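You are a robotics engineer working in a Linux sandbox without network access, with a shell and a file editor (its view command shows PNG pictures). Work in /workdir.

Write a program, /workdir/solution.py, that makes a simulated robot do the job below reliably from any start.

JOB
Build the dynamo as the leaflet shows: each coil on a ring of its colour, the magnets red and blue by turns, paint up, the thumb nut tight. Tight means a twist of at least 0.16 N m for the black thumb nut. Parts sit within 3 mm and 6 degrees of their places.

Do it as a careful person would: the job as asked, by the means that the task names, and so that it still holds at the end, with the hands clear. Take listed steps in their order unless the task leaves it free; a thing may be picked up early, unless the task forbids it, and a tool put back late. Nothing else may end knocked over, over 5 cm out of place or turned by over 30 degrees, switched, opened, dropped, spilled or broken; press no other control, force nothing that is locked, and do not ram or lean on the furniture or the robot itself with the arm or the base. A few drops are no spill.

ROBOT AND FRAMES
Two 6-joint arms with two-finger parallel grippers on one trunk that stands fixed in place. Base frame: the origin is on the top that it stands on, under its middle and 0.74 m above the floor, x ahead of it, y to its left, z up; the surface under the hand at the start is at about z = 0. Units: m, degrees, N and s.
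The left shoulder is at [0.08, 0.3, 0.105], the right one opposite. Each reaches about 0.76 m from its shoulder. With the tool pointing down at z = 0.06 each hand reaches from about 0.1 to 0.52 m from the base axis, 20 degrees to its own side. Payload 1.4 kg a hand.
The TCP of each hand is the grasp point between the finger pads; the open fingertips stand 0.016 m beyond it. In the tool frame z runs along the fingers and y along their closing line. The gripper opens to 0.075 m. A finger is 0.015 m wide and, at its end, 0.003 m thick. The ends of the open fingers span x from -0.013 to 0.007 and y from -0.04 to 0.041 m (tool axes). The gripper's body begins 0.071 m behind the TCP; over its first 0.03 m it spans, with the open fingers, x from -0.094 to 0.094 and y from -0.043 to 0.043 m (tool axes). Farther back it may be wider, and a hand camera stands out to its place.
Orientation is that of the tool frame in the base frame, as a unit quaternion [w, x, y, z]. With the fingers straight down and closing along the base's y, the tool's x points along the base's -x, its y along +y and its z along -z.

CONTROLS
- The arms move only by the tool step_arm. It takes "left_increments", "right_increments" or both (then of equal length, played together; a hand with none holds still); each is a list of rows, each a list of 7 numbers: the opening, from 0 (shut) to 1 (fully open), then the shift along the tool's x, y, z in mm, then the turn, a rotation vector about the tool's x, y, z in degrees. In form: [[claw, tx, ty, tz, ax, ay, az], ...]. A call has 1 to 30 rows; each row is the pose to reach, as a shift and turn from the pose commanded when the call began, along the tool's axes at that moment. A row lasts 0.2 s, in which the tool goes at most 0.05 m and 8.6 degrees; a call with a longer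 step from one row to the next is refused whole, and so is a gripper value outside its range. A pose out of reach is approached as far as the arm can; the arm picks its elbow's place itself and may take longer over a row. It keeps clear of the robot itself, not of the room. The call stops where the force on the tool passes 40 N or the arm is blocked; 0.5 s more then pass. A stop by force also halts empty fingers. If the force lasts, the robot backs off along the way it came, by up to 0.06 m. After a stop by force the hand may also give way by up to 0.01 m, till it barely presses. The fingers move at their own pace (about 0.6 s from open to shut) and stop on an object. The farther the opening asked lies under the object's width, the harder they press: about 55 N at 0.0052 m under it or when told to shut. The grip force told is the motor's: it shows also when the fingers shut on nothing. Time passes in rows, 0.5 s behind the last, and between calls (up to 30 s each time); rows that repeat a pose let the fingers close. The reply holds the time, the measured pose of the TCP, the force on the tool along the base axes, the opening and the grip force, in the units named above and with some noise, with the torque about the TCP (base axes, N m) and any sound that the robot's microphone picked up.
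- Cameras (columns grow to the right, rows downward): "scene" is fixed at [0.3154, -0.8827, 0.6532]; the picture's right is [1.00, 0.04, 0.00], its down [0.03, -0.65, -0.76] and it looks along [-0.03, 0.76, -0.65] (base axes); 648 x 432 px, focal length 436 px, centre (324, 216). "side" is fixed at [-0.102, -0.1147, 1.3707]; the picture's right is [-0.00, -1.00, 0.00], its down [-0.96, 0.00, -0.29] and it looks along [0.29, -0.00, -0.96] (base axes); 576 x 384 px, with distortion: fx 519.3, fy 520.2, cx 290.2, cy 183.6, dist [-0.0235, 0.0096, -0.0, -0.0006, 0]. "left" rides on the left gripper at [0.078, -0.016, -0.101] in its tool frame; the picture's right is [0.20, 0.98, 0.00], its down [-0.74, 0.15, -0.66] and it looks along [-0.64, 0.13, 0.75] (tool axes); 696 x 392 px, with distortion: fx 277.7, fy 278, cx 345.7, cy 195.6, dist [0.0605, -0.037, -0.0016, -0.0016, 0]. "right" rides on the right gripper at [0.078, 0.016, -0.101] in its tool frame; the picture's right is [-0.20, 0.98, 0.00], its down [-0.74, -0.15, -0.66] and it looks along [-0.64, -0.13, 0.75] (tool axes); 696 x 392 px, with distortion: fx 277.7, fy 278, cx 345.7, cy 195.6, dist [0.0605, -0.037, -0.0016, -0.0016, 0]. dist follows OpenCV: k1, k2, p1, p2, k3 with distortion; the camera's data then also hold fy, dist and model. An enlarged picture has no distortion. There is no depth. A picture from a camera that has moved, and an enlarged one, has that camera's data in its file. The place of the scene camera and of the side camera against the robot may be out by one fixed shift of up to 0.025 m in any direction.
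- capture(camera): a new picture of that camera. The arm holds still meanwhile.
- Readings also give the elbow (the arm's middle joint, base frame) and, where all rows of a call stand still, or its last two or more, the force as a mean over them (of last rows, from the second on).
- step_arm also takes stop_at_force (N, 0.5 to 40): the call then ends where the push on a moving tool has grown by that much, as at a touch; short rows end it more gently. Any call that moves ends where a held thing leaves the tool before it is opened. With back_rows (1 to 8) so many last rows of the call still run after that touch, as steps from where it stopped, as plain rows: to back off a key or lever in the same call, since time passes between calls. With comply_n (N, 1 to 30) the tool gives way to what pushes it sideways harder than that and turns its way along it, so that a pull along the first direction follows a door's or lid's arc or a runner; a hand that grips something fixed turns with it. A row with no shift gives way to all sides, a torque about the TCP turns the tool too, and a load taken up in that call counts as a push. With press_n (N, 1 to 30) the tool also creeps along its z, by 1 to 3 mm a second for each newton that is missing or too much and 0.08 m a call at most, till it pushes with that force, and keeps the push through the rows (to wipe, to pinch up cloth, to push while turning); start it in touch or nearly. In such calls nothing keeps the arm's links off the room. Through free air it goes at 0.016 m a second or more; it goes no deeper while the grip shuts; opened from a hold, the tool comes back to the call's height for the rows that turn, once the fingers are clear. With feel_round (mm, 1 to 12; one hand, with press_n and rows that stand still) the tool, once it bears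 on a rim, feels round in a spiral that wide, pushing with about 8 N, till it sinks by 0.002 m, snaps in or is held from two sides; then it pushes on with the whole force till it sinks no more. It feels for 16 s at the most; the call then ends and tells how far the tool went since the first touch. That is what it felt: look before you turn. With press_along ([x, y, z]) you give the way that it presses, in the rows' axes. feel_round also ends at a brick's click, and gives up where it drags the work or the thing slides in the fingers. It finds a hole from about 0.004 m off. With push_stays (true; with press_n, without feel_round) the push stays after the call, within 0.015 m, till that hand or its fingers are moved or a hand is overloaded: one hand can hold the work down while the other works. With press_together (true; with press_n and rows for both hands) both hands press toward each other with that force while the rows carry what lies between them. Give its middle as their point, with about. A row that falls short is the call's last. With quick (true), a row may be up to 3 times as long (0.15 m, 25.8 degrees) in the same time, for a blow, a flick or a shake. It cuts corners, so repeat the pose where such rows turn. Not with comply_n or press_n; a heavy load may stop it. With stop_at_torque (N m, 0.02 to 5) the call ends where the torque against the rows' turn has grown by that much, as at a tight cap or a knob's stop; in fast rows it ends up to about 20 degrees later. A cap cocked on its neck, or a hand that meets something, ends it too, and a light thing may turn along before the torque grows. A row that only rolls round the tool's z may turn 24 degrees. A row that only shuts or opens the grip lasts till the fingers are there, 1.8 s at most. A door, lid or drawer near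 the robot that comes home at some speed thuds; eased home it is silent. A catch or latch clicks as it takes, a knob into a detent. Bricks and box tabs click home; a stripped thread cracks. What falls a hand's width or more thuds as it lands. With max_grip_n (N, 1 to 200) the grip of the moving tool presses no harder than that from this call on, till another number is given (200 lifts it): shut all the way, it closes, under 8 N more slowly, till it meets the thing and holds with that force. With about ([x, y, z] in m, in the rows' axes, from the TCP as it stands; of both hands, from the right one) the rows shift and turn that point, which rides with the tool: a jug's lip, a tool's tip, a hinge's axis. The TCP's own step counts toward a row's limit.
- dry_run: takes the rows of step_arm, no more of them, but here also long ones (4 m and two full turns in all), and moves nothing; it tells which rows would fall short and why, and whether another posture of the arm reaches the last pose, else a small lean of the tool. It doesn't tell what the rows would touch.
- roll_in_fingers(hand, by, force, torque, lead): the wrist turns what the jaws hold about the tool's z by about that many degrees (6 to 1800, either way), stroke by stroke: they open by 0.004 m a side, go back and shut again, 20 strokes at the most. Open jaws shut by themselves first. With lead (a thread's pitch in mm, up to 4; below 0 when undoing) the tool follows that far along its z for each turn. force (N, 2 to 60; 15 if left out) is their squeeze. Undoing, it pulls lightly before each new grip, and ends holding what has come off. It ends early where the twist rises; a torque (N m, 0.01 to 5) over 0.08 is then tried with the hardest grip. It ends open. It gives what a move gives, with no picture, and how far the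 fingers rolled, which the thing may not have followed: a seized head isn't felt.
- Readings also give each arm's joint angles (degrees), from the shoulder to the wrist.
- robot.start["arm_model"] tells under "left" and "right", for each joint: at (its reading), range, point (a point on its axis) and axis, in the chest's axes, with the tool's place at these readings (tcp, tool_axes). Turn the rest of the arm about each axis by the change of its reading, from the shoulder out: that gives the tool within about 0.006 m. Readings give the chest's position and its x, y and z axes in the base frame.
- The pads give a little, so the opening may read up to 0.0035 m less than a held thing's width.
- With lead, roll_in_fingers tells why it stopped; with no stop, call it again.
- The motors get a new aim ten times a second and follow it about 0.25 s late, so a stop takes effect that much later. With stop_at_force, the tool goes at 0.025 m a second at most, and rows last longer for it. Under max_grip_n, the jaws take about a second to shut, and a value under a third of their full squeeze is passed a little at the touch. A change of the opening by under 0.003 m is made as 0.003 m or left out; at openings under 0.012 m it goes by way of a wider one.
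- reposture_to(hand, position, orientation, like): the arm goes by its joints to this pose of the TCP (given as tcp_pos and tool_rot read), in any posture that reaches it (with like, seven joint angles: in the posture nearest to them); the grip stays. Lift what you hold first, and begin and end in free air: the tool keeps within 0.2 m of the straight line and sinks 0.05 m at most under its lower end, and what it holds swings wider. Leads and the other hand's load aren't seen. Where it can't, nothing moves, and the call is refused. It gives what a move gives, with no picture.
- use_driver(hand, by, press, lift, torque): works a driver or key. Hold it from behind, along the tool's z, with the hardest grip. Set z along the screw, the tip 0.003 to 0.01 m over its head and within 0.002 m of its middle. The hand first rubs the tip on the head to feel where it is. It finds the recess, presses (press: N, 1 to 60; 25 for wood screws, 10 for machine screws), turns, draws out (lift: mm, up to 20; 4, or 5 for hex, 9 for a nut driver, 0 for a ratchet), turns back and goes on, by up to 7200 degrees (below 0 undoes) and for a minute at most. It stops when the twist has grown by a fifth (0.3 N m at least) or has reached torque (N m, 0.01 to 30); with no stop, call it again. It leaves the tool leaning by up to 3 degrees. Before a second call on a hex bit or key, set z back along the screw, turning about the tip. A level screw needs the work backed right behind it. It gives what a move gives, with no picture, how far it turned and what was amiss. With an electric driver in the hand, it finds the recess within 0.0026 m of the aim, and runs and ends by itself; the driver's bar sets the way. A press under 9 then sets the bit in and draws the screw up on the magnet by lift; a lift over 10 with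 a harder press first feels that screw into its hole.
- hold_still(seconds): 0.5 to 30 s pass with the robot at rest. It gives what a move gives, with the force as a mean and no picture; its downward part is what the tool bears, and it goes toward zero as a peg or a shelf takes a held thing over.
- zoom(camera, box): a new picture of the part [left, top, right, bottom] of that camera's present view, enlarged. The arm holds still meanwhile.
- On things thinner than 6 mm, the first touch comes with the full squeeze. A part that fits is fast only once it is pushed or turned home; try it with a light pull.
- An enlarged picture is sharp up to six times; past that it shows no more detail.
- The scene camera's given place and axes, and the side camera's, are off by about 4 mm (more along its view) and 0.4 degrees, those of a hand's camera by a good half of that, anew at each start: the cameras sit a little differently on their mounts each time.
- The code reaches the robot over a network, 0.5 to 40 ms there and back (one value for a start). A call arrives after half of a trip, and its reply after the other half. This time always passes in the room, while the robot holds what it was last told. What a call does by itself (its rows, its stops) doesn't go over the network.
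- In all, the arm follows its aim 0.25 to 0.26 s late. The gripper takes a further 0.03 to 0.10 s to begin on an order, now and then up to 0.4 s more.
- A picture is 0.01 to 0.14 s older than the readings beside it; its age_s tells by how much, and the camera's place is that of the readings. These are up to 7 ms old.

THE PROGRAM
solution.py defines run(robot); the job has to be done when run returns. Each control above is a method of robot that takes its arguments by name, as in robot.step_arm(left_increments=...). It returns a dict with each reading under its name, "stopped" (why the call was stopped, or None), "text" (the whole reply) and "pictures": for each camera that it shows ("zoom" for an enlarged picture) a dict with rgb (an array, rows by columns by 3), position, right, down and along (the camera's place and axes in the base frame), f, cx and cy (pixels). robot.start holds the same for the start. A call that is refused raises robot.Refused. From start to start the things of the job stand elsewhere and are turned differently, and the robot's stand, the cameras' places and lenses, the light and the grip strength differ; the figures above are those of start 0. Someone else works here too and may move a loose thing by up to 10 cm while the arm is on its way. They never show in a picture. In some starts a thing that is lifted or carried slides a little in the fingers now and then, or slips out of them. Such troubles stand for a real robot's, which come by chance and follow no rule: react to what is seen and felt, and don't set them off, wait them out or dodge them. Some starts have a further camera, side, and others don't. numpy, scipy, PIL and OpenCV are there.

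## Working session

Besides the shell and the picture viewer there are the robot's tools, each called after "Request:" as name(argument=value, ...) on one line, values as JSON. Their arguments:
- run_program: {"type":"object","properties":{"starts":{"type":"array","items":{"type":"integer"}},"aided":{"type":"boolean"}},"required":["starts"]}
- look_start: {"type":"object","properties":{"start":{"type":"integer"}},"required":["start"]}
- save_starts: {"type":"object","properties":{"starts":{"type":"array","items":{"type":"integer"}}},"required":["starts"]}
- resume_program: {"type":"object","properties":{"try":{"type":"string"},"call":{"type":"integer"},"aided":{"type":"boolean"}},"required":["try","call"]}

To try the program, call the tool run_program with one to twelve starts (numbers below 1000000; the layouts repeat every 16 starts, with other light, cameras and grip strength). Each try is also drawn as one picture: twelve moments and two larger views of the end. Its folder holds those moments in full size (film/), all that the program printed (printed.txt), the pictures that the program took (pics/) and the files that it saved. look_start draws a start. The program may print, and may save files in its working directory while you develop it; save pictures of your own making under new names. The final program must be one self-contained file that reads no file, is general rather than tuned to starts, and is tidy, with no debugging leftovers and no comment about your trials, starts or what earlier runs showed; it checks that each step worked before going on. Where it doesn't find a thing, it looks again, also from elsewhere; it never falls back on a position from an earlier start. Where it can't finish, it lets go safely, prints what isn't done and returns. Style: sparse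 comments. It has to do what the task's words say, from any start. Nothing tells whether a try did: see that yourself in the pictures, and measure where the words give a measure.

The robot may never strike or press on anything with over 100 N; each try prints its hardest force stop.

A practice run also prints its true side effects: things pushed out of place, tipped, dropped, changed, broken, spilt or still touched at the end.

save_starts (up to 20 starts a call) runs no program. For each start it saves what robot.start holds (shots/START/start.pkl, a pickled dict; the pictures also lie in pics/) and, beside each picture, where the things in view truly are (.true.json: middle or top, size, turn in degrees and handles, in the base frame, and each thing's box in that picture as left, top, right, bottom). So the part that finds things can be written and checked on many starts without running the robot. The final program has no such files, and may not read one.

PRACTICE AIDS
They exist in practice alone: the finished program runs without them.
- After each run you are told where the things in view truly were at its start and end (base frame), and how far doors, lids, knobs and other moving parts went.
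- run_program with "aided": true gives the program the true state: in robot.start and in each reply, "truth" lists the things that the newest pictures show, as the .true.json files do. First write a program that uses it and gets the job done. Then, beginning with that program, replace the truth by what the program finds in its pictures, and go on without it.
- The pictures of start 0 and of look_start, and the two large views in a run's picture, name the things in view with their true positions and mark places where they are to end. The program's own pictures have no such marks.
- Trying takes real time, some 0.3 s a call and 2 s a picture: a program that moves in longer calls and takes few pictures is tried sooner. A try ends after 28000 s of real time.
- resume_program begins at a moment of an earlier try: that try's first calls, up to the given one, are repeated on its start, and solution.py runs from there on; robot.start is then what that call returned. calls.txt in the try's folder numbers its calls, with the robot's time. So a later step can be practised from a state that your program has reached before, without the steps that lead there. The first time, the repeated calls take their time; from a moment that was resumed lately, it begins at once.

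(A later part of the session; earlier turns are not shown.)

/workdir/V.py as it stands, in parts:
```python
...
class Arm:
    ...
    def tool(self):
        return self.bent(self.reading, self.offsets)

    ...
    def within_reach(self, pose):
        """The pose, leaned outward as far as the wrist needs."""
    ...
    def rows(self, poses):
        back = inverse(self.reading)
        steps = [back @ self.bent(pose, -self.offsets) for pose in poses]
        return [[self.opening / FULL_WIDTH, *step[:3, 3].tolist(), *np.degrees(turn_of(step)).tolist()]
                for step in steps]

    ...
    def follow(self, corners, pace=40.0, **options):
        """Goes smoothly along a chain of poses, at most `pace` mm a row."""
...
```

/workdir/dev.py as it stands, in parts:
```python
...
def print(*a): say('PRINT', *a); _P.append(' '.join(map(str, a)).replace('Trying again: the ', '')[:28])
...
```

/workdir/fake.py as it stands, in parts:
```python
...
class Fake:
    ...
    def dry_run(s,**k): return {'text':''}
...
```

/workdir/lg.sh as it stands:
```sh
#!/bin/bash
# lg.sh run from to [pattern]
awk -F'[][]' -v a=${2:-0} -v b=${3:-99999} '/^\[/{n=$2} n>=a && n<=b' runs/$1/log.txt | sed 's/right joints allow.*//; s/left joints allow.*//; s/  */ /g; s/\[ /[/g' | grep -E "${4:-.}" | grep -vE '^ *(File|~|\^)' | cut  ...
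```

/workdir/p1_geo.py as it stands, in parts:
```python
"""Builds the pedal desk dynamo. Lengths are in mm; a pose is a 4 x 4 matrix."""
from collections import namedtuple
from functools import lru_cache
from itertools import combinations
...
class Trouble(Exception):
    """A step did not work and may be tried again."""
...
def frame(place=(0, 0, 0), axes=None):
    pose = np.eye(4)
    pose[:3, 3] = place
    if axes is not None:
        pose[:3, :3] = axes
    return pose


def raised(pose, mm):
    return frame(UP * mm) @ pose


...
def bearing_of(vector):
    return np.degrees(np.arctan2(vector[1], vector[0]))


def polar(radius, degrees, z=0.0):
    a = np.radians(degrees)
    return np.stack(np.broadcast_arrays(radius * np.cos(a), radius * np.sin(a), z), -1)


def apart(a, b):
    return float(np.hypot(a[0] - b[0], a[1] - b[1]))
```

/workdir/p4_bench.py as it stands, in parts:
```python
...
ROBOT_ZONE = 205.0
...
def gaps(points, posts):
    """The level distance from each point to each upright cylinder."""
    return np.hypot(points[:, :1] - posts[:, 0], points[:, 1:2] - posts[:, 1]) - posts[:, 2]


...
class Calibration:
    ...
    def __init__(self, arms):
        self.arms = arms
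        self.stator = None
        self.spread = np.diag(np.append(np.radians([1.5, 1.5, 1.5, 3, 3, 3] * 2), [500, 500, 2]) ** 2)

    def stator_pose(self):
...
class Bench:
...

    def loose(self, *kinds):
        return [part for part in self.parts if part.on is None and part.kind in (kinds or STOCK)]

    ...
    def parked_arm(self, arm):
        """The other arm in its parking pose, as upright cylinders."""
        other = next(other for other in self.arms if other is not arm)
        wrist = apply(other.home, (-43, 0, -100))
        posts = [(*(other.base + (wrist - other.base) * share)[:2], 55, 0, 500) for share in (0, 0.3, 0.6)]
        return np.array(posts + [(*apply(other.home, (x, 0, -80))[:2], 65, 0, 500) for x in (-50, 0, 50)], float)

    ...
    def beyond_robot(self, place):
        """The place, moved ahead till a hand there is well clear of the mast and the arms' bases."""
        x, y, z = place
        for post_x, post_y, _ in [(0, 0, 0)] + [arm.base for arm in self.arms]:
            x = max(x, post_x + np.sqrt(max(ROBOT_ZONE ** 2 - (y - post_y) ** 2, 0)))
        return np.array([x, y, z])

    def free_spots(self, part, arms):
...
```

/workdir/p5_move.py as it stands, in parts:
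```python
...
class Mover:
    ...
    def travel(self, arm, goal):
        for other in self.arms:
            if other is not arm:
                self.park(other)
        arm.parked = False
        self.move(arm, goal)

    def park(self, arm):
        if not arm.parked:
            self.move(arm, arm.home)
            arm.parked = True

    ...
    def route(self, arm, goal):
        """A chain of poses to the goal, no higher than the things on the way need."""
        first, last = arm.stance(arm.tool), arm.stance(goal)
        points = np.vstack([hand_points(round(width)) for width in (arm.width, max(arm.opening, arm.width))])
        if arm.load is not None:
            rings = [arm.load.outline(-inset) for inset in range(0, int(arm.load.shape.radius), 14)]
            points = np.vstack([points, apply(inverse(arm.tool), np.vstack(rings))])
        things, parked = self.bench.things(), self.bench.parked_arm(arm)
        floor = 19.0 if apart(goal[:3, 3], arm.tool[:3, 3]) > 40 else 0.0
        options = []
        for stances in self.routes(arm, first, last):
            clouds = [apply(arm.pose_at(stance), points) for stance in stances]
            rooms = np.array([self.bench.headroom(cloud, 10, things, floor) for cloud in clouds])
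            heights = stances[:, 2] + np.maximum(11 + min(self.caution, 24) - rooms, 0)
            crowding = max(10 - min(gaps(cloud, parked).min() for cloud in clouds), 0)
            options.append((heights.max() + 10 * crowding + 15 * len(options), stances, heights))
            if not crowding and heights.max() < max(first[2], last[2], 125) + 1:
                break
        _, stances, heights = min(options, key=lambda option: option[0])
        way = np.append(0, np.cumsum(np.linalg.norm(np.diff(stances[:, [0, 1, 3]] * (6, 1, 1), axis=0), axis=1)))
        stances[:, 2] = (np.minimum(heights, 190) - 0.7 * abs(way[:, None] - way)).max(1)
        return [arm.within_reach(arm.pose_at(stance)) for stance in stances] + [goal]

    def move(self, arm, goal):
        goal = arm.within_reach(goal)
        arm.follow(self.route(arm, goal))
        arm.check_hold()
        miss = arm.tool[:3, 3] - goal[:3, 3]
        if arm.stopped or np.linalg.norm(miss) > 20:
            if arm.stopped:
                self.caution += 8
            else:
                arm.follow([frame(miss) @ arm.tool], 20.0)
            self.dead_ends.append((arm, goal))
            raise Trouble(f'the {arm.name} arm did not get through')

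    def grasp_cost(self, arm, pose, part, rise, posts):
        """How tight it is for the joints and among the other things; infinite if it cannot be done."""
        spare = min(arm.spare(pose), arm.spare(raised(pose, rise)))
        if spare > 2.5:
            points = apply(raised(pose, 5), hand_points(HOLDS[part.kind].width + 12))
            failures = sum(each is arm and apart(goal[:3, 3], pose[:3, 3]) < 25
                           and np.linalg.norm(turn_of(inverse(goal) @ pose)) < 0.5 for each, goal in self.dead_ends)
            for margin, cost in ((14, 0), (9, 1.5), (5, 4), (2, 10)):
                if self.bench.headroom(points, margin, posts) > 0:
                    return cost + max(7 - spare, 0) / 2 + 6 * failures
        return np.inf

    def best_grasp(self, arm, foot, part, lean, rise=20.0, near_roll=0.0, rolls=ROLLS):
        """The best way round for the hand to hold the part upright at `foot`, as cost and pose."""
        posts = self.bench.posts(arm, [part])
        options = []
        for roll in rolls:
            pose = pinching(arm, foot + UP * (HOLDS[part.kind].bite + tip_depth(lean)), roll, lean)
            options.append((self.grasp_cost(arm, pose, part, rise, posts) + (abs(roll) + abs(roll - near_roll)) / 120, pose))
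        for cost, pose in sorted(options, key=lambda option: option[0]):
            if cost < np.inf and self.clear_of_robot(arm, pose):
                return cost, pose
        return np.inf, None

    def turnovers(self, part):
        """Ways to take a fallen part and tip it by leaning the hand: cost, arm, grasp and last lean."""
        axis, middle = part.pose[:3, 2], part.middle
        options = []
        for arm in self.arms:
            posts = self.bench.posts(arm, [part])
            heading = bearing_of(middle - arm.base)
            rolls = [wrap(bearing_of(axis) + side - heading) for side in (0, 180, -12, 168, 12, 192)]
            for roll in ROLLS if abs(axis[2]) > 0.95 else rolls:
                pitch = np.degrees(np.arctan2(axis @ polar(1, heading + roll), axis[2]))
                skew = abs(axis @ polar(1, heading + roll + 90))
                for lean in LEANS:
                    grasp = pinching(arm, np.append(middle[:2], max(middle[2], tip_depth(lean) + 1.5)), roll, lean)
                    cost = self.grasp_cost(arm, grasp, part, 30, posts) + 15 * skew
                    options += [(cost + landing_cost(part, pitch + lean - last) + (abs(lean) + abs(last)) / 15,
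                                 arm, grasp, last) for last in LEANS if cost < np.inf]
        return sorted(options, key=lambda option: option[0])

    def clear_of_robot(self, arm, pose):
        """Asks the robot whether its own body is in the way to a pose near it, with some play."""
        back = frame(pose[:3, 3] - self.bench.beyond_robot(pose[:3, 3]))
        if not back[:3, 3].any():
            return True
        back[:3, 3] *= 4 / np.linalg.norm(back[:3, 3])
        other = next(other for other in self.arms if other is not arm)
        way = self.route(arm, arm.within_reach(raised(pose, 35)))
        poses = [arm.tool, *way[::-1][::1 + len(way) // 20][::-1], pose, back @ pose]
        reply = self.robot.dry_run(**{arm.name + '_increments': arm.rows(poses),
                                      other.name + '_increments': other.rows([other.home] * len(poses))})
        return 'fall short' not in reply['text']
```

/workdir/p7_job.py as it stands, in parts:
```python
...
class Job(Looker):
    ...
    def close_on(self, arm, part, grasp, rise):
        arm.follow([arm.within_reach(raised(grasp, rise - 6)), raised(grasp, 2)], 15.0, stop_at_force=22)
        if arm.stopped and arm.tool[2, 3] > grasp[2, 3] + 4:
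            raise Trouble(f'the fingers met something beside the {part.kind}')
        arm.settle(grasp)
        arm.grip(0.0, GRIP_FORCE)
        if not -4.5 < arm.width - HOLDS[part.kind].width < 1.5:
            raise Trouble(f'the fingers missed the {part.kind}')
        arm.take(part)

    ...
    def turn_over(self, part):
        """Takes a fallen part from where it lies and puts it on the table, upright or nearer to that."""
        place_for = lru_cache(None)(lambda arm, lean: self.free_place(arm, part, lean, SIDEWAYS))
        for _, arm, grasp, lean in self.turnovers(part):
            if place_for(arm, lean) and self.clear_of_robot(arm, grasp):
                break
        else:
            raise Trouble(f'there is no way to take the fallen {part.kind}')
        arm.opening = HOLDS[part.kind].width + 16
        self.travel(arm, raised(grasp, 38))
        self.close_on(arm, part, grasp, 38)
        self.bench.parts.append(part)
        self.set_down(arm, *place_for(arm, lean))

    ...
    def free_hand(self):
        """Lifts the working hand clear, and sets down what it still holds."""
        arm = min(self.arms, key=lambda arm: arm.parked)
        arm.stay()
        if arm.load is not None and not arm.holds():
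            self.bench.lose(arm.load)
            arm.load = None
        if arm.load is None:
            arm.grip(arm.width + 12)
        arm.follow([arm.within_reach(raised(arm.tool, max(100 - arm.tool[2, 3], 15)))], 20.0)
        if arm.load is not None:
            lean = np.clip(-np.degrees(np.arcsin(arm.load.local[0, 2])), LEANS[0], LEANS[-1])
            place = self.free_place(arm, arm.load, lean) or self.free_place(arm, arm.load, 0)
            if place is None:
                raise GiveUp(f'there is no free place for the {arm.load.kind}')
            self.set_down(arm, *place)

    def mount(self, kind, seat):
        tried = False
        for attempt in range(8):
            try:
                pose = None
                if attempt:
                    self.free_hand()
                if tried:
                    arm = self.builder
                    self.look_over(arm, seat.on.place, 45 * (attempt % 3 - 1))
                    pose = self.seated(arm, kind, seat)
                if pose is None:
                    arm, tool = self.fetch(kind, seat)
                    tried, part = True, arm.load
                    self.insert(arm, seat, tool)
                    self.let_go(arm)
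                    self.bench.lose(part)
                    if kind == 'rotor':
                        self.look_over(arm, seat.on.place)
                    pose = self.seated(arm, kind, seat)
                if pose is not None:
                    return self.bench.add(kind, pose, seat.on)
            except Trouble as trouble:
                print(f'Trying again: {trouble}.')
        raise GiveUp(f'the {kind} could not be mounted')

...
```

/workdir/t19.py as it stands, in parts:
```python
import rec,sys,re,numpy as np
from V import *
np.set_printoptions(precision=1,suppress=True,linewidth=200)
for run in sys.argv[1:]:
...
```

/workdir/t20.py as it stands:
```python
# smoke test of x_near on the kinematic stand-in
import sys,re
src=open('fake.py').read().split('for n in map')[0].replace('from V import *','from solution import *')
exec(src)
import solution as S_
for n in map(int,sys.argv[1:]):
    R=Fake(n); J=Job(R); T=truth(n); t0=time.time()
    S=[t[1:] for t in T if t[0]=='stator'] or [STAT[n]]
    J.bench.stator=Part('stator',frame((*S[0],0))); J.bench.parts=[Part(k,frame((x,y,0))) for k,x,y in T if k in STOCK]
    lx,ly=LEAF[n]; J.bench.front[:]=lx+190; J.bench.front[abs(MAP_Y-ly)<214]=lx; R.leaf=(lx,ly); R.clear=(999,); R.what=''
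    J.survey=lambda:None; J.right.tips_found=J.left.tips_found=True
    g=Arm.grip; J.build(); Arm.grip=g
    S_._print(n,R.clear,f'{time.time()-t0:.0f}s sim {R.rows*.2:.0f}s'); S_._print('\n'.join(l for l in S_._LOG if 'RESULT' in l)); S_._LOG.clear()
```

```bash
cd /workdir && W=330 ./lg.sh 020_start10 136 346 | cut -c1-300 | head -70
```

```text
[136] step l 14 [0.47 -249.07 195.77 -39.42 -0.03 0. -1.86] -> [326.5 -62.4 73.4] F [-4.2 5.6 -2.8] w 35.1 t 157.2 
[136] RESULT ok green [147. 211.] []
[136] CASE blue [61.2 -187.32 0. ]
[194] << plan blue@[61.2 -187.3 0. ] seat(stator,[-55. 0. 40.])
[194] >> hand_over blue@[61.2 -187.3 0. ]
[259] >> pick right blue@[61.2 -187.3 0. ] -12 0.00
[262] step l 15 [0.47 356.2 -39.56 -95.71 -2.74 0.04 -93.99] -> [304.5 298.6 154.9] F [2. 0.4 0. ] w 35.1 t 171.5 
[263] step r 15 [0.51 278.72 109.99 95.71 4.67 9.16 -91.18] -> [59.5 -173.2 42.1] F [0.2 1.6 -0.1] w 38.3 t 175.1 
[264] step r 3 [0.51 -0.27 -2.59 18.55 0.37 0.43 -0.66] {'stop_at_force': 22} -> [55.7 -175.7 26.9] F [-2.8 9.8 8. ] w 38.3 t 176.4 
[265] step r 1 [0.51 -1.54 -4.48 3.62 0.06 -0.01 0.01] -> [55.6 -175.8 26.8] F [-2.1 6.6 5.8] w 38.3 t 177.1 right hand out of reach, approached as far as the arm can: row 1 (row 1: the arm would meet the robot's body; short by 0.006 m and 0.0 degrees)
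[266] step r 1 [0.51 -1.62 -4.53 3.53 0.06 -0.01 0.01] -> [55.6 -175.8 26.7] F [-3.8 8.5 5.9] w 38.3 t 177.8 right hand out of reach, approached as far as the arm can: row 1 (row 1: the arm would meet the robot's body; short by 0.006 m and 0.0 degrees)
[267] step r 1 [0.32 0. 0. 0. 0. 0. 0. ] {'max_grip_n': 30.0} -> [57. -174.3 25.8] F [-2.4 6.9 4.1] w 23.8 t 178.9 
[267] >> set_down right [255. -150. 0.] [256.81 -148.61 25.61] tilt [102.36 -133.22] yaw -142.5
[268] step r 14 [0.32 -87.31 -188.56 -30.57 -5.45 -0.08 37.81] -> [58. -171.3 30.6] F [-2.7 -0.8 -1.8] w 23.6 t 179.7 right hand out of reach, approached as far as the arm can: row 1 (row 1: the arm would meet the robot's body; short by 0.005 m and 0.0 degrees)
[269] step r 13 [0.32 87.27 189.28 20.94 -2.11 1.54 -0.33] -> [58. -171.3 30.6] F [-2.9 0.7 -1.4] w 23.6 t 180.4 right hand out of reach, approached as far as the arm can: row 1 (row 1: the arm would meet the robot's body; short by 0.006 m and 0.0 degrees)
[269] !! set_down Trouble the right arm did not get through
[269] PRINT the right arm did not get through
[269] >> free_hand
[270] step r 1 [0.32 0. 0. 0. 0. 0. 0. ] -> [58. -171.3 30.6] F [-2.2 1.4 -1. ] w 23.6 t 181.1 
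[271] step r 6 [0.32 9.52 0.7 -64.85 0. 0. 0. ] -> [59. -170.6 33.2] F [-3. 1.6 -2.3] w 23.6 t 182.1 right hand out of reach, approached as far as the arm can: row 2 (row 2: the arm would meet the robot's body; short by 0.013 m and 0.0 degrees)
[271] >> set_down right [255. -150. 0.] [257.22 -149.71 25.59] tilt [22.06 -166.78] yaw -172.5
[272] step r 13 [0.32 -78.35 -192.34 -21.76 -10.66 -0.01 68.82] -> [59.1 -170.6 33.2] F [-3. 2.1 -2.4] w 23.6 t 182.9 right hand out of reach, approached as far as the arm can: row 1 (row 1: the arm would meet the robot's body; short by 0.012 m and 0.0 degrees)
[273] step r 13 [0.32 84. 189.94 17.67 -2.11 1.49 -0.33] -> [59.1 -170.6 33.2] F [-1.2 2.2 -2.5] w 23.6 t 183.6 right hand out of reach, approached as far as the arm can: row 1 (row 1: the arm would meet the robot's body; short by 0.006 m and 0.0 degrees)
[273] !! set_down Trouble the right arm did not get through
[273] PRINT the right arm did not get through
[273] >> free_hand
[274] step r 1 [0.32 0. 0. 0. 0. 0. 0. ] -> [59.1 -170.6 33.3] F [-2.9 1.9 -1.3] w 23.6 t 184.3 
[275] step r 6 [0.32 9.03 0.63 -62.21 0. 0. 0. ] -> [59.1 -170.6 33.3] F [-2.2 1.3 -2.4] w 23.6 t 185.1 right hand out of reach, approached as far as the arm can: row 1 (row 1: the arm would meet the robot's body; short by 0.005 m and 0.0 degrees)
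[275] >> set_down right [255. -150. 0.] [255.86 -147.93 25.59] tilt [155.47 -64.28] yaw -112.5
[276] step r 17 [0.32 -80.04 -187.13 -21.83 0.45 1.11 9.88] -> [59.1 -170.6 33.3] F [-2.5 2.1 -2.3] w 23.6 t 185.9 right hand out of reach, approached as far as the arm can: row 1 (row 1: the arm would meet the robot's body; short by 0.012 m and 0.0 degrees)
[277] step r 12 [0.32 85.93 187.69 17.85 -2.11 1.5 -0.33] -> [59.1 -170.6 33.3] F [-1.3 1.7 -1.6] w 23.6 t 186.6 right hand out of reach, approached as far as the arm can: row 1 (row 1: the arm would meet the robot's body; short by 0.007 m and 0.0 degrees)
[277] !! set_down Trouble the right arm did not get through
[277] PRINT the right arm did not get through
[277] >> free_hand
[278] step r 1 [0.32 0. 0. 0. 0. 0. 0. ] -> [59.1 -170.6 33.4] F [-2.5 1.5 -2.2] w 23.6 t 187.3 
[279] step r 6 [0.32 9.01 0.63 -62.12 0. 0. 0. ] -> [58.7 -170.5 34. ] F [-1.1 1. -1.6] w 23.6 t 188.0 right hand out of reach, approached as far as the arm can: row 1 (row 1: the arm would meet the robot's body; short by 0.004 m and 0.0 degrees)
[279] >> set_down right [270. -180. 0.] [271.95 -178.89 25.59] tilt [83.39 -146.12] yaw -150.3
[280] step r 12 [0.32 -53.69 -214.08 -17.38 -6.16 0.74 47.26] -> [58.8 -170.5 34. ] F [-1.9 1.8 -1.9] w 23.6 t 188.9 right hand out of reach, approached as far as the arm can: row 1 (row 1: the arm would meet the robot's body; short by 0.013 m and 0.0 degrees)
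[281] step r 13 [0.32 58.88 212.21 13.05 -2.05 1.38 -0.32] -> [58.8 -170.5 34. ] F [-1.9 1.5 -1.9] w 23.6 t 189.6 right hand out of reach, approached as far as the arm can: row 1 (row 1: the arm would meet the robot's body; short by 0.007 m and 0.0 degrees)
[281] !! set_down Trouble the right arm did not get through
[281] PRINT the right arm did not get through
[281] RESULT FAIL blue [61. -187.] ['the right arm did not get through', 'the right arm did not get through', 'the right arm did not get through', 'the right arm did not get through']
[281] CASE blue [190.93 -330.37 0. ]
[304] << plan blue@[190.9 -330.4 0. ] seat(stator,[-0. -55. 40.]) = (right, 0, [293.26 -63.14 64.5 ] tilt [180. 0.] yaw -134.6)
[304] >> pick right blue@[190.9 -330.4 0. ] 0 0.00
[328] step r 22 [0.51 118.05 -176.57 5.11 4.77 -8.23 -19.04] -> [59.1 -170.6 34. ] F [-2.2 0. -1.1] w 37.7 t 193.5 right hand out of reach, approached as far as the arm can: row 1 (row 1: the arm would meet the robot's body; short by 0.01 m and 1.0 degrees)
[329] step r 13 [0.51 -110.22 169.59 -10.62 -1.1 0.4 -0.18] -> [29.9 -143.4 36.6] F [0.4 0.1 -0.8] w 37.7 t 194.8 right hand out of reach, approached as far as the arm can: row 4 (row 4: the arm would meet the robot's body; short by 0.008 m and 0.0 degrees)
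[329] !! pick Trouble the right arm did not get through
[329] PRINT the right arm did not get through
[329] >> free_hand
[330] step r 1 [0.51 0. 0. 0. 0. 0. 0. ] -> [29.9 -143.4 36.6] F [0.5 0.9 0.3] w 37.7 t 195.6 
[331] step r 1 [0.66 0. 0. 0. 0. 0. 0. ] -> [29.6 -142.7 36.1] F [0.5 2.8 -0.8] w 49.7 t 196.5 
[332] step r 6 [0.66 10.03 0.03 -59.51 0. -0. 0. ] -> [30.2 -143.2 93.6] F [0.6 0.3 -1.7] w 49.7 t 198.2 
[336] << plan blue@[190.9 -330.4 0. ] seat(stator,[-0. -55. 40.]) = (right, 0, [293.26 -63.14 64.5 ] tilt [180. 0.] yaw -134.6)
[336] >> pick right blue@[190.9 -330.4 0. ] 0 0.00
[341] step r 19 [0.51 137.58 -207.63 73.86 -6.74 -8.68 113.37] -> [198.3 -335.6 44.3] F [2.6 0.3 1.1] w 39.7 t 203.2 
[342] step r 3 [0.51 1.12 3.44 19.65 -0.15 0.37 -0.56] {'stop_at_force': 22} -> [198.4 -332.7 25. ] F [-0.2 -0.3 0.8] w 39.7 t 204.5 
[343] step r 1 [0.51 -1.12 0.96 1.85 -0.01 0. 0. ] -> [200.4 -332.1 23. ] F [0.5 -1.2 -0.1] w 39.7 t 205.3 
[344] step r 1 [0.32 0. 0. 0. 0. 0. 0. ] {'max_grip_n': 30.0} -> [200.2 -332.1 22.4] F [-1.8 0. -1.2] w 23.6 t 206.4 
[345] step r 15 [0.32 77.15 281.48 -95.58 -2.52 0.06 -78.29] -> [299.6 -58.1 117.5] F [-3.3 -2.7 -1.4] w 23.6 t 210.0 
[345] RESULT ok blue [191. -330.] ['the right arm did not get through']
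[345] PRINT The dynamo is built.
[346] step r 10 [0.32 195.56 -215.64 -40.21 2.49 0.07 57.09] -> [300.6 -349.6 150.4] F [3.4 -0.6 1.8] w 23.6 t 212.6 
```

```bash
cd /workdir && W=400 ./lg.sh 020_start2 338 353 | cut -c1-330; W=400 ./lg.sh 020_start2 48 58 | cut -c1-330;  W=400 ./lg.sh 020_start2 418 424 | cut -c1-400; grep -h "approached as far" runs/01[5-9]_start*/log.txt | grep -v "other arm" | sed 's/.*approached as far as the arm can//' | cut -c1-120 | sort | uniq -c | sort -rn | head -20; grep -l "leant\|robot's body" runs/0*/log.txt
```

```text
[339] step r 14 [0.32 319.16 -223.66 -24.61 -1.43 -0.08 78.45] -> [285.4 -344.8 148.2] F [0.2 0.3 0.2] w 23.1 t 124.3 stops so far: 1
[340] step l 19 [0.51 194.1 -414.96 125.14 -1.81 3.74 114.75] -> [122.5 -124.3 60. ] F [3.2 -2.7 2.3] w 37.7 t 128.4 left hand out of reach, approached as far as the arm can: row 18 (row 18: the arm would meet the other arm; short by 0.017 m and 2.0 degrees) | the left forearm leant on something, up to 12 N | stops so far: 1
[341] step l 3 [0.51 12.82 19.06 -14.62 0.02 -0.13 0. ] -> [140.9 -125.9 70.8] F [-1.7 4.1 -1.6] w 37.7 t 129.6 the left forearm leant on something, up to 9 N | stops so far: 1
[341] !! pick Trouble the left arm did not get through
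[341] PRINT the left arm did not get through
[341] >> free_hand
[342] step l 1 [0.51 0. 0. 0. 0. 0. 0. ] -> [141. -124.5 69.5] F [0. -4.8 0.5] w 37.7 t 130.3 stops so far: 1
[343] step l 1 [0.66 0. 0. 0. 0. 0. 0. ] -> [141.1 -125.7 71.6] F [-0.7 5.5 -1.9] w 49.6 t 131.2 stops so far: 1
[344] step l 4 [0.66 0.38 -1.52 -29.09 -3.15 -5.1 0.24] -> [141.8 -124.9 99.1] F [0.9 -5.9 1.7] w 49.6 t 132.6 stops so far: 1
[347] << plan blue@[101.6 -139. 0. ] seat(stator,[55. 0. 40.]) = (left, 0, [316.65 40.49 64.5 ] tilt [180. 0.] yaw 134.7)
[347] >> pick left blue@[101.6 -139. 0. ] 0 0.00
[349] step l 14 [0.51 -15.9 -38.52 52.91 0.28 6.37 -57.45] -> [99.7 -129.3 46.3] F [1.1 -4.7 1.3] w 38.1 t 136.4 stops so far: 1
[350] step l 3 [0.51 -1.39 -1.03 16.43 0.14 -0.04 -0.33] {'stop_at_force': 22} -> [99.4 -130.9 32. ] F [0.7 -3.1 1.3] w 38.1 t 137.6 stops so far: 1
[351] step l 1 [0.51 0.19 -0.02 3.13 -0. 0. -0. ] -> [99.1 -130.6 28.7] F [0.1 -3.6 0.5] w 38.1 t 138.4 stops so far: 1
[352] step l 1 [0.32 0. 0. 0. 0. 0. 0. ] {'max_grip_n': 30.0} -> [99.3 -131.8 29.1] F [0.6 -1.7 0.3] w 23.8 t 139.3 stops so far: 1
[353] step l 12 [0.32 18.3 271.97 -95.37 1.29 -1.04 -9.21] -> [308.4 45.4 118.5] F [3.3 -3.4 0.9] w 23.8 t 142.4 stops so far: 1
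[353] RESULT ok blue [102. -139.] ['the left arm did not get through']
[353] CASE white [174.75 299.09 0. ]
[54] step l 9 [0.32 188.97 164.98 -32.36 1.37 -1.28 -45.07] -> [286.3 295.8 149.5] F [2.9 1. 1.2] w 23.8 t 64.8 
[55] step r 13 [0.51 223.1 109.83 110.65 1.42 0.07 -58.67] -> [96.6 -184.2 44.3] F [-0.7 -1. -1.1] w 38.1 t 68.0 stopped in row 13 (right hand): the arm was blocked (arm near the robot's body); the commanded pose is now the measured one stops so far: 1
[55] !! pick Trouble the right arm did not get through
[55] PRINT the right arm did not get through
[55] >> free_hand
[56] step r 1 [0.51 0. 0. 0. 0. 0. 0. ] -> [96.6 -184.1 44.3] F [0.2 -2.1 -0.9] w 38.1 t 68.7 stops so far: 1
[57] step r 1 [0.67 0. 0. 0. 0. 0. 0. ] -> [96.6 -184.2 44.3] F [0.3 -0.6 -0.1] w 50.0 t 69.7 stops so far: 1
[58] step r 5 [0.67 0.21 0.13 -52.94 0. -0. 0. ] -> [97.6 -182.3 96.3] F [-0.6 -0.1 -2.4] w 50.0 t 71.2 stops so far: 1
[419] step r 12 [0.32 253.98 -209.82 -27.89 -1.19 -0.01 66.47] -> [285. -345.3 150.1] F [3.5 -1.2 1.6] w 23.5 t 176.7 stops so far: 2
[420] step l 15 [0.65 211.39 -174.11 113.65 -1.75 3.58 93.19] -> [75.6 113.1 47.8] F [0.3 2.1 1.3] w 48.6 t 180.2 stops so far: 2
[421] step l 4 [0.65 -0.77 2.53 26.25 -0.56 0.17 0.35] {'stop_at_force': 22} -> [74.3 112.3 39. ] F [4. 0.4 8.2] w 48.3 t 181.8 stopped in row 4 (left hand): the force on the tool changed by as much as was asked (hand on the robot's body); the commanded pose now lies on the row's line, as far along as the tool got stops so far: 2
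[421] !! pick Trouble the fingers met something beside the green
[421] PRINT the fingers met something beside the green
[421] >> free_hand
[422] step l 1 [0.65 0. 0. 0. 0. 0. 0. ] -> [74.8 112.3 39.1] F [3. 4.2 8.7] w 48.3 t 182.5 stops so far: 2
[423] step l 1 [0.8 0. 0. 0. 0. 0. 0. ] -> [79. 113.1 42. ] F [7.3 3.1 5.8] w 59.8 t 184.3 stops so far: 2
[424] step l 5 [0.8 0.67 -1.89 -56.84 -0. -0. -0. ] -> [78. 111.4 93. ] F [0.1 -0.4 -0.7] w 60.5 t 185.8 stops so far: 2
      5 : row 1 (row 1: the arm can't take that pose from this posture; short by 0.0 m and 3.0 degrees)
      2 : row 1 (row 1: the arm would meet the robot's body; short by 0.007 m and 0.0 degrees)
      2 : row 1 (row 1: the arm would meet the robot's body; short by 0.005 m and 0.0 degrees)
      1 : row 4 (row 4: the arm would meet the robot's body; short by 0.006 m and 0.0 degrees)
      1 : row 4 (row 4: the arm would meet the robot's body; short by 0.004 m and 0.0 degrees)
      1 : row 4 (row 4: joint 4 at its end (1 is at the shoulder); short by 0.005 m and 9.0 degrees)
      1 : row 3 (row 3: the arm would meet the robot's body; short by 0.006 m and 0.0 degrees)
      1 : row 3 (row 3: the arm would meet the robot's body; short by 0.004 m and 0.0 degrees)
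      1 : row 3 (row 3: joint 4 at its end (1 is at the shoulder); short by 0.017 m and 0.0 degrees)
      1 : row 3 (row 3: joint 4 at its end (1 is at the shoulder); short by 0.011 m and 0.0 degrees)
      1 : row 15 (row 15: the arm would meet the robot's body; short by 0.003 m and 1.0 degrees)
      1 : row 1 (row 1: the arm can't take that pose from this posture; short by 0.0 m and 5.0 degrees)
      1 : row 1 (row 1: joint 4 at its end (1 is at the shoulder); short by 0.009 m and 3.0 degrees)
      1 : row 1 (row 1: joint 4 at its end (1 is at the shoulder); short by 0.008 m and 3.0 degrees)
      1 : row 1 (row 1: joint 4 at its end (1 is at the shoulder); short by 0.007 m and 3.0 degrees)
      1 : row 1 (row 1: joint 4 at its end (1 is at the shoulder); short by 0.006 m and 2.0 degrees)
      1 : row 1 (row 1: joint 4 at its end (1 is at the shoulder); short by 0.005 m and 2.0 degrees)
runs/006_start0/log.txt
runs/006_start1/log.txt
runs/006_start4/log.txt
runs/006_start7/log.txt
runs/009_start2/log.txt
runs/012_start15/log.txt
runs/013_start27/log.txt
runs/013_start9/log.txt
runs/014_start10/log.txt
runs/015_start40/log.txt
runs/015_start9/log.txt
runs/017_start52/log.txt
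runs/017_start61/log.txt
runs/018_start72/log.txt
runs/020_start1/log.txt
runs/020_start10/log.txt
runs/020_start12/log.txt
runs/020_start2/log.txt
runs/020_start4/log.txt
runs/020_start8/log.txt
```

```bash
cd /workdir && for r in 015_start40 015_start9 018_start72 017_start52 017_start61 020_start1 020_start12 020_start4 020_start8; do echo == $r; grep "leant\|robot's body\|approached as far" runs/$r/log.txt | sed 's/  */ /g; s/out of reach, approached as far as the arm can//' | cut -c1-260 | head -8; done; W=250 ./lg.sh 018_start72 0 999 "plan|hand_over|pick" | head -50 | cut -c1-150
```

```text
== 015_start40
[120] step l 4 [ 0.65 8.77 0.04 25.24 -0.17 0.55 0.1 ] {'stop_at_force': 22} -> [151.5 197.9 36.1] F [ 0. -0.3 0.8] w 49.1 t 146.0 left hand : row 3 (row 3: the arm would meet the robot's body; short by 0.006 m and 0.0 degrees)
[121] step l 2 [ 0.65 -1.8 0.24 10.4 -0. -0. 0. ] -> [151.5 198. 36.1] F [ 0.5 -0.2 0.9] w 49.1 t 146.7 left hand : row 1 (row 1: the arm would meet the robot's body; short by 0.005 m and 0.0 degrees)
[122] step l 2 [ 0.65 -1.85 0.18 10.41 -0. -0. 0. ] -> [151.4 198. 36.1] F [ 0. -0.3 0.9] w 49.1 t 147.4 left hand : row 1 (row 1: the arm would meet the robot's body; short by 0.005 m and 0.0 degrees)
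== 015_start9
[183] step l 4 [ 0.65 0.51 1.71 24.55 -0.26 0.07 0.89] {'stop_at_force': 22} -> [135.7 245.7 30.5] F [-0.4 0. 1.3] w 49.3 t 191.8 left hand : row 3 (row 3: the arm would meet the robot's body; short by 0.004 m and 0.0 degrees)
[184] step l 1 [ 0.65 -0.49 0.25 7.23 -0.01 -0. 0. ] -> [135.6 245.7 30.5] F [-0.5 -0.4 1.8] w 49.3 t 192.5 left hand : row 1 (row 1: the arm would meet the robot's body; short by 0.007 m and 0.0 degrees)
[185] step l 1 [ 0.65 -0.57 0.26 7.23 -0.01 -0. 0. ] -> [135.6 245.7 30.5] F [0.3 0. 0.7] w 49.3 t 193.2 left hand : row 1 (row 1: the arm would meet the robot's body; short by 0.007 m and 0.0 degrees)
== 018_start72
[149] step l 4 [ 0.65 4.53 6.96 26.96 0.13 0.29 -0.02] {'stop_at_force': 22} -> [186. 375.8 29. ] F [-2. -1.1 -0.2] w 49.1 t 181.3 left hand : row 4 (row 4: the arm would meet the robot's body; short by 0.006 m and 0.0 degrees)
== 017_start52
[209] step l 17 [ 0. 83.17 -88.65 -30.69 11.78 -15.91 92.39] -> [247. 282. 61.1] F [ 4.9 -0.8 5.1] w 17.0 t 245.1 left hand : row 15 (row 15: the arm would meet the robot's body; short by 0.003 m and 1.0 degrees)
== 017_start61
[127] step l 4 [ 0.65 1.58 -4.33 25.42 0.35 0.01 -0.08] {'stop_at_force': 22} -> [144.1 223.2 25.8] F [1.3 1.1 0.5] w 49.3 t 189.1 left hand : row 4 (row 4: the arm would meet the robot's body; short by 0.004 m and 0.0 degrees)
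== 020_start1
[93] step r 3 [ 0.51 2.29 -1.9 18.69 -0.36 0.11 0.16] {'stop_at_force': 22} -> [ 123.6 -401.6 36.9] F [ 1.9 -0.4 0.3] w 38.3 t 119.1 right hand : row 2 (row 2: the arm would meet the robot's body; short by 0.006 m and 0.0 degrees)
[94] step r 2 [ 0.51 -0.53 0.24 9.56 0. 0.01 0. ] -> [ 123.8 -402. 36.4] F [0.7 0.1 1.3] w 38.3 t 119.9 right hand : row 1 (row 1: the arm would meet the robot's body; short by 0.004 m and 0.0 degrees)
[95] step r 2 [ 0.51 -0.21 0.1 9.18 0. 0.01 0. ] -> [ 124.1 -402.7 35.7] F [0.4 0.5 1.1] w 38.3 t 120.6 right hand : row 1 (row 1: the arm would meet the robot's body; short by 0.004 m and 0.0 degrees)
== 020_start12
[397] step r 4 [ 0.65 -2.8 -0.45 25.49 -0.06 -0.3 0. ] {'stop_at_force': 22} -> [ 78.3 134.6 32.8] F [ 0.1 -0.5 0.8] w 49.1 t 124.4 right hand : row 4 (row 4: the arm would meet the robot's body; short by 0.006 m and 0.0 degrees)
[398] step r 2 [ 0.65 0.61 -1.38 7.67 -0. -0. -0. ] -> [ 78.4 134.5 32.8] F [ 0.5 -0.6 1.2] w 49.1 t 125.2 right hand : row 1 (row 1: the arm would meet the robot's body; short by 0.004 m and 0.0 degrees)
[399] step r 2 [ 0.65 0.6 -1.27 7.68 -0. -0. -0. ] -> [ 78.3 134.5 32.7] F [-0.6 -0.5 1.4] w 49.1 t 125.9 right hand : row 1 (row 1: the arm would meet the robot's body; short by 0.004 m and 0.0 degrees)
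[452] step l 4 [ 0.65 2.24 2.06 25.3 -0.36 0.34 0.46] {'stop_at_force': 22} -> [ 81.4 181.7 37.1] F [-0.5 -0.2 1.4] w 49.1 t 141.1 left hand : row 2 (row 2: the arm would meet the robot's body; short by 0.003 m and 0.0 degrees)
== 020_start4
[309] step l 4 [ 0.65 -1.07 -0.85 22.93 0.23 0.33 -1.12] {'stop_at_force': 22} -> [128.1 189.6 39.9] F [ 1.4 -0.8 2.5] w 49.1 t 115.2 left hand : row 2 (row 2: the arm would meet the robot's body; short by 0.009 m and 1.0 degrees)
[310] step l 3 [ 0.65 -0.84 -0.29 18.28 -0.01 0.01 -0. ] -> [128.1 189.6 39.9] F [ 1.8 -0.5 1.5] w 49.1 t 116.0 left hand : row 1 (row 1: the arm would meet the robot's body; short by 0.004 m and 0.0 degrees)
[311] step l 3 [ 0.65 -0.84 -0.29 18.28 -0.01 0.01 -0. ] -> [128.1 189.6 39.9] F [ 2.2 -0.5 1.2] w 49.1 t 116.7 left hand : row 1 (row 1: the arm would meet the robot's body; short by 0.005 m and 0.0 degrees)
[345] step l 3 [ 0.51 -0.59 -2.21 17.14 0.02 -0.53 0.34] {'stop_at_force': 22} -> [95.6 48.1 39.6] F [ 4.1 -1.7 4.3] w 38.2 t 145.7 left hand : row 2 (row 2: the arm would meet the robot's body; short by 0.008 m and 0.0 degrees)
[346] step l 2 [ 0.51 0.89 -1.94 11.93 -0.01 0.01 -0. ] -> [95.6 48.1 39.6] F [ 4.4 -1.4 4.1] w 38.1 t 146.5 left hand : row 1 (row 1: the arm would meet the robot's body; short by 0.006 m and 0.0 degrees)
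[347] step l 2 [ 0.51 0.89 -1.94 11.93 -0.01 0.01 -0. ] -> [95.6 48.1 39.5] F [ 4.1 -2.2 4.7] w 38.1 t 147.2 left hand : row 1 (row 1: the arm would meet the robot's body; short by 0.005 m and 0.0 degrees)
== 020_start8
[263] step r 3 [ 0.51 -0.09 -0.72 15.15 -0.09 -0.48 -0.31] {'stop_at_force': 22} -> [ 68.2 -45.2 37.9] F [0.2 1. 0. ] w 38.1 t 185.5 right hand : row 2 (row 2: the arm would meet the robot's body; short by 0.006 m and 0.0 degrees)
[264] step r 2 [ 0.51 0.04 0.08 10.17 -0. 0. 0. ] -> [ 68.2 -45.3 37.9] F [-0.1 2.4 0.4] w 38.1 t 186.2 right hand : row 1 (row 1: the arm would meet the robot's body; short by 0.004 m and 0.0 degrees)
[265] step r 2 [ 0.51 -0.03 0.11 10.17 -0. 0. 0. ] -> [ 68.2 -45.3 37.9] F [0.1 2.3 0.5] w 38.1 t 186.9 right hand : row 1 (row 1: the arm would meet the robot's body; short by 0.005 m and 0.0 degrees)
[29] << plan green@[280.5 130.5 0. ] seat(stator,[54. 0. 12.]) = (left, 0, [353.29 -13.5 32. ] tilt [180. 0.] yaw 133.1)
[29] >> pick left green@[280.5 130.5 0. ] 0 0.00
[53] << plan white@[440.9 44.8 0. ] seat(stator,[27. 47. 12.]) = (left, 0, [324.47 36.76 32. ] tilt [180. 0.] yaw -114.9)
[53] >> pick left white@[440.9 44.8 0. ] 0 110.00
[76] << plan yellow@[363.6 239.1 0. ] seat(stator,[-27. 47. 12.]) = (left, 0, [270.33 37.68 32. ] tilt [180. 0.] yaw 128.7)
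[76] >> pick left yellow@[363.6 239.1 0. ] 0 0.00
[94] << plan green@[503.2 184.2 0. ] seat(stator,[-54. 0. 12.]) = (left, 0, [243.6 -9.02 32. ] tilt [180. 0.] yaw 60.7)
[94] >> pick left green@[503.2 184.2 0. ] 0 -60.00
[118] << plan white@[154.7 199.3 0. ] seat(stator,[-27. -47. 12.]) = (left, 0, [270.2 -55.96 32. ] tilt [180. 0.] yaw 120.6)
[118] >> pick left white@[154.7 199.3 0. ] 0 0.00
[144] << plan yellow@[188.7 374.2 -0. ] seat(stator,[27. -47. 12.]) = (left, 0, [324.25 -56.57 32. ] tilt [180. 0.] yaw -173.5)
[144] >> pick left yellow@[188.7 374.2 -0. ] 0 60.00
[165] << plan sleeve@[416.3 312.9 0. ] seat(stator,[0. 0. 12.]) = (left, 0, [297.93 -9.76 37. ] tilt [180. 0.] yaw 77.5)
[165] >> pick left sleeve@[416.3 312.9 0. ] 0 -50.00
[186] << plan bearing@[95.1 47.3 0. ] seat(stator,[0. 0. 36.]) = (right, 0, [298.02 -9.85 54.8 ] tilt [180. 0.] yaw -129.4)
[186] >> pick right bearing@[95.1 47.3 0. ] 0 0.00
[211] << plan rotor@[399.9 -244. 0. ] seat(stator,[0. 0. 36.]) = (right, 0, [297.28 -10.5 63. ] tilt [180. 0.] yaw -129.3)
[216] >> pick right rotor@[399.9 -244. 0. ] 0 0.00
[233] << plan bearing@[427.3 375.6 0. ] seat(rotor,[0. 0. 19.]) = (left, 0, [297.15 -10.61 73.8 ] tilt [180. 0.] yaw 127.4)
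[233] >> pick left bearing@[427.3 375.6 0. ] 0 0.00
[252] << plan red@[214.5 -141.3 0. ] seat(rotor,[55. 0. 4.]) = (right, 0, [350.89 -22.28 64.25] tilt [180. 0.] yaw -146.3)
[252] >> pick right red@[214.5 -141.3 0. ] 0 -10.00
[275] << plan red@[133.6 -71. 0. ] seat(rotor,[-55. 0. 4.]) = (left, 0, [241.24 -0.57 66.42] tilt [180. 0.] yaw 131.1)
[275] >> pick left red@[133.6 -71. 0. ] 0 10.00
[306] << plan blue@[46.2 -100.4 0. ] seat(rotor,[0. 55. 4.]) = (left, 0, [307.4 40.92 64.32] tilt [180. 0.] yaw 113.7)
[306] >> pick left blue@[46.2 -100.4 0. ] 0 -20.00
[328] << plan blue@[331. -425.7 0. ] seat(rotor,[-0. -55. 4.]) = (right, 0, [281.97 -66.18 64.3 ] tilt [180. 0.] yaw -133.5)
[328] >> pick right blue@[331. -425.7 0. ] 0 0.00
[349] << plan nut@[397.5 -394. 0. ] seat(rotor,[0. 0. 28.]) = (right, 0, [294.97 -12.55 84.5 ] tilt [180. 0.] yaw -129.3)
[349] >> pick right nut@[397.5 -394. 0. ] 0 0.00
```

View /workdir/runs/020_start2/film.png

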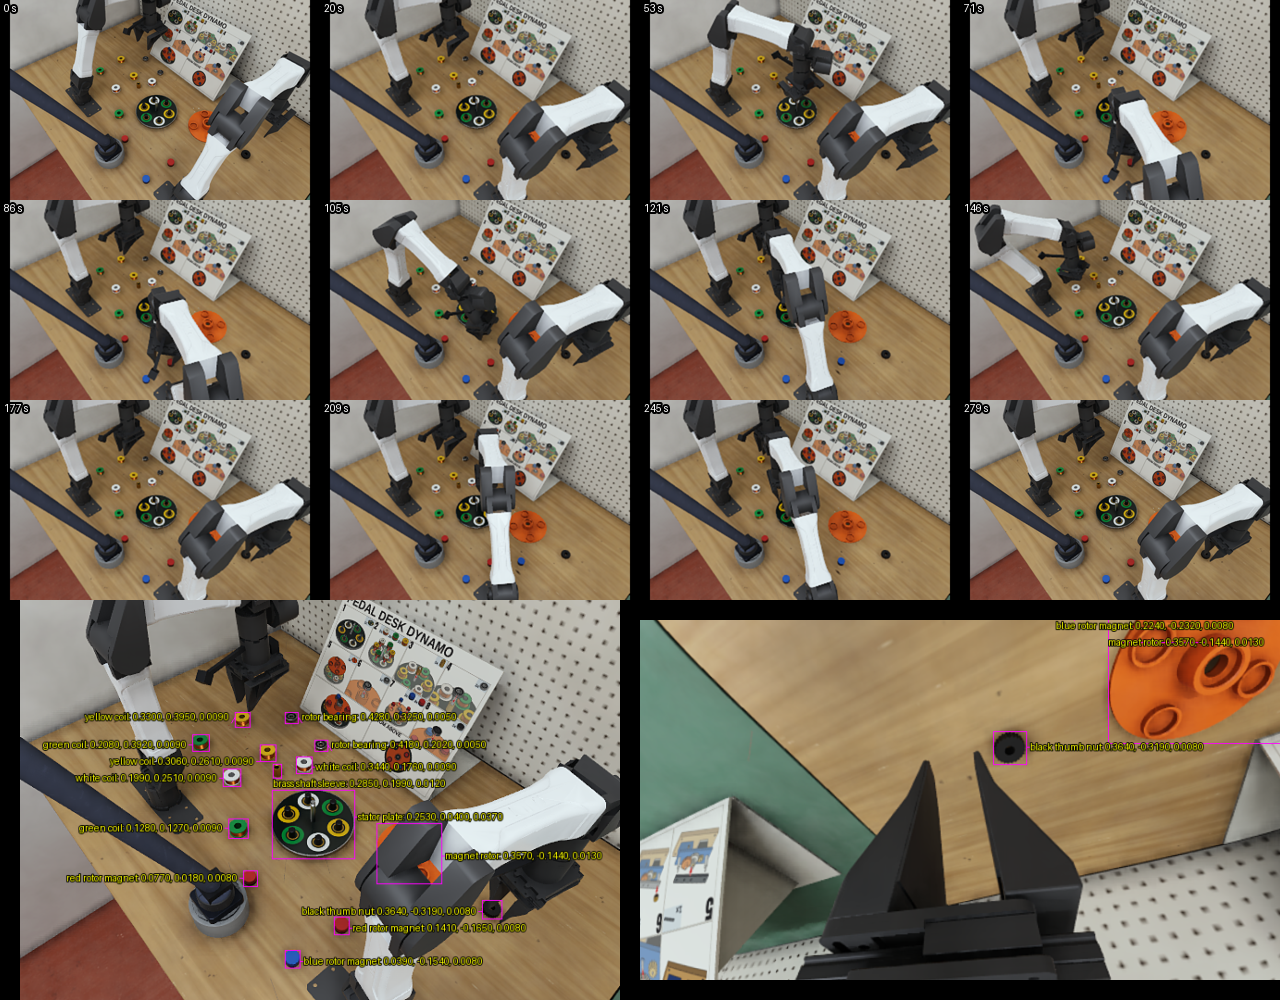

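```bash
cd /workdir && python3 - <<'E'
p=open('p1_geo.py').read()
p=p.replace('"""\nfrom collections','"""\nimport re\nfrom collections',1); open('p1_geo.py','w').write(p)

p=open('p5_move.py').read()
old=p[p.index('        miss = arm.tool[:3, 3] - goal[:3, 3]\n'):p.index('    def grasp_cost')]
new='''        if arm.stopped:
            self.caution += 8
        if arm.stopped or np.linalg.norm(arm.tool[:3, 3] - goal[:3, 3]) > 20:
            raise self.dead_end(arm, goal, f'the {arm.name} arm did not get through')

    def dead_end(self, arm, pose, reason):
        """Notes a pose that failed, so that the next plan prefers another."""
        self.dead_ends.append((arm, pose))
        return Trouble(reason)

'''
p=p.replace(old,new)
old=p[p.index('        for cost, pose in sorted(options, key=lambda option: option[0]):\n            if cost < np.inf and self.clear'):p.index('    def turnovers')]
new='''        least, best = np.inf, None
        for cost, pose in sorted(options, key=lambda option: option[0]):
            if cost < least:
                cost += self.crowding(arm, pose)
            if cost < least:
                least, best = cost, pose
        return least, best

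'''
p=p.replace(old,new)
old=p[p.index('    def clear_of_robot'):]
new='''    def crowding(self, arm, pose):
        """The cost of coming near the robot's own body, from a dry run to the pose and ever wider round it."""
        if self.bench.beyond_robot(pose[:3, 3])[0] <= pose[0, 3]:
            return 0.0
        way = self.route(arm, arm.within_reach(raised(pose, 35)))
        trials = [(np.inf, each) for each in [arm.tool, *way[::-1 - len(way) // 11][::-1], pose]]
        for play, cost in ((5, 15), (11, 4), (19, 1.5)):
            trials += [(cost, frame(shift) @ pose) for shift in polar(play, np.arange(0, 360, 72))]
        costs, poses = zip(*trials)
        other = self.bench.other(arm)
        reply = self.robot.dry_run(**{arm.name + '_increments': arm.rows(poses),
                                      other.name + '_increments': other.rows([other.home] * len(poses))})
        return max((costs[int(row) - 1] for row in re.findall(r'fall short: row (\\d+)', reply['text'])), default=0.0)
'''
p=p.replace(old,new)
old='''        for other in self.arms:
            if other is not arm:
                self.park(other)
        arm.parked = False
'''
new='''        self.park(self.bench.other(arm))
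        arm.parked = False
'''
assert old in p; p=p.replace(old,new)
p=p.replace("            crowding = max(10 - min(gaps(cloud, parked).min() for cloud in clouds), 0)\n            options.append((heights.max() + 10 * crowding + 15 * len(options), stances, heights))\n            if not crowding and",
            "            overlap = max(10 - min(gaps(cloud, parked).min() for cloud in clouds), 0)\n            options.append((heights.max() + 10 * overlap + 15 * len(options), stances, heights))\n            if not overlap and")
open('p5_move.py','w').write(p)

p=open('p4_bench.py').read()
p=p.replace("        other = next(other for other in self.arms if other is not arm)\n","        other = self.other(arm)\n")
p=p.replace('''    def loose(self, *kinds):''','''    def other(self, arm):
        return self.arms[1 - self.arms.index(arm)]

    def loose(self, *kinds):''')
p=p.replace("        self.arms = arms\n        self.parts = []\n","        self.arms = arms\n        self.columns = [np.zeros(3)] + [arm.base for arm in arms]\n        self.parts = []\n")
old='''        for post_x, post_y, _ in [(0, 0, 0)] + [arm.base for arm in self.arms]:
            x = max(x, post_x + np.sqrt(max(ROBOT_ZONE ** 2 - (y - post_y) ** 2, 0)))
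        return np.array([x, y, z])
'''
new='''        for column in self.columns:
            x = max(x, column[0] + np.sqrt(max(ROBOT_ZONE ** 2 - (y - column[1]) ** 2, 0)))
        return np.array([x, y, z])

    def sidestep(self, place):
        """A small shift away from the mast or an arm's base, for a hand that is close to one."""
        column = min(self.columns, key=lambda column: apart(column, place))
        return polar(10.0 * (apart(column, place) < 160), bearing_of(place - column))
'''
assert old in p; p=p.replace(old,new)
open('p4_bench.py','w').write(p)

p=open('p7_job.py').read()
for a,b in [("raise Trouble(f'the fingers met something beside the {part.kind}')","raise self.dead_end(arm, grasp, f'the fingers met something beside the {part.kind}')"),
 ("raise Trouble(f'the fingers missed the {part.kind}')","raise self.dead_end(arm, grasp, f'the fingers missed the {part.kind}')"),
 ("self.clear_of_robot(arm, grasp)","self.crowding(arm, grasp) < 10"),
 ("        arm.follow([arm.within_reach(raised(arm.tool, max(100 - arm.tool[2, 3], 15)))], 20.0)\n",
  "        aside = frame(self.bench.sidestep(arm.tool[:3, 3])) @ arm.tool\n        arm.follow([aside, arm.within_reach(raised(aside, max(100 - aside[2, 3], 15)))], 20.0)\n"),
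 ("        tried = False\n","        tried, self.dead_ends = False, []\n")]:
    assert a in p,a; p=p.replace(a,b)
open('p7_job.py','w').write(p)
E
grep -n "beyond_robot" p4_bench.py; python3 - <<'E'
for n in (1,2,5,10,11,12,21,22,23,60,99): 
    w=list(range(n)); print(n,len(w[::-1-n//11][::-1]), w[::-1-n//11][::-1][-1])
E
python3 build.py dev.py x_near.py; OMP_NUM_THREADS=1 python3 t20.py 12 | tail -3;  OMP_NUM_THREADS=1 python3 fake.py 2 9 | grep -v Trying
```

```text
306:    def beyond_robot(self, place):
1 1 0
2 2 1
5 5 4
10 10 9
11 6 10
12 6 11
21 11 20
22 8 21
23 8 22
60 10 59
99 10 98
[0] RESULT ok blue [ 149. -407.] []
[0] RESULT ok white [138.  -4.] []
[0] RESULT ok yellow [167. 263.] []
2 (17, 'bearing[428. 325.]') 5s sim 610s gre:r0 whi:l0 yel:l0 gre:l0 whi:l0 yel:l0 sle:l0 bea:l0 rot:r0 bea:l0 red:l0 red:r0 blu:r0 blu:r0 nut:r0
9 (29, 'bearing[387. -80.]') 4s sim 586s gre:r0 whi:r0 yel:l0 gre:l0 whi:r0 yel:l16 sle:r0 bea:r0 rot:r0 bea:r0 red:r0 red:r0 blu:r0 blu:r0 nut:r0
```

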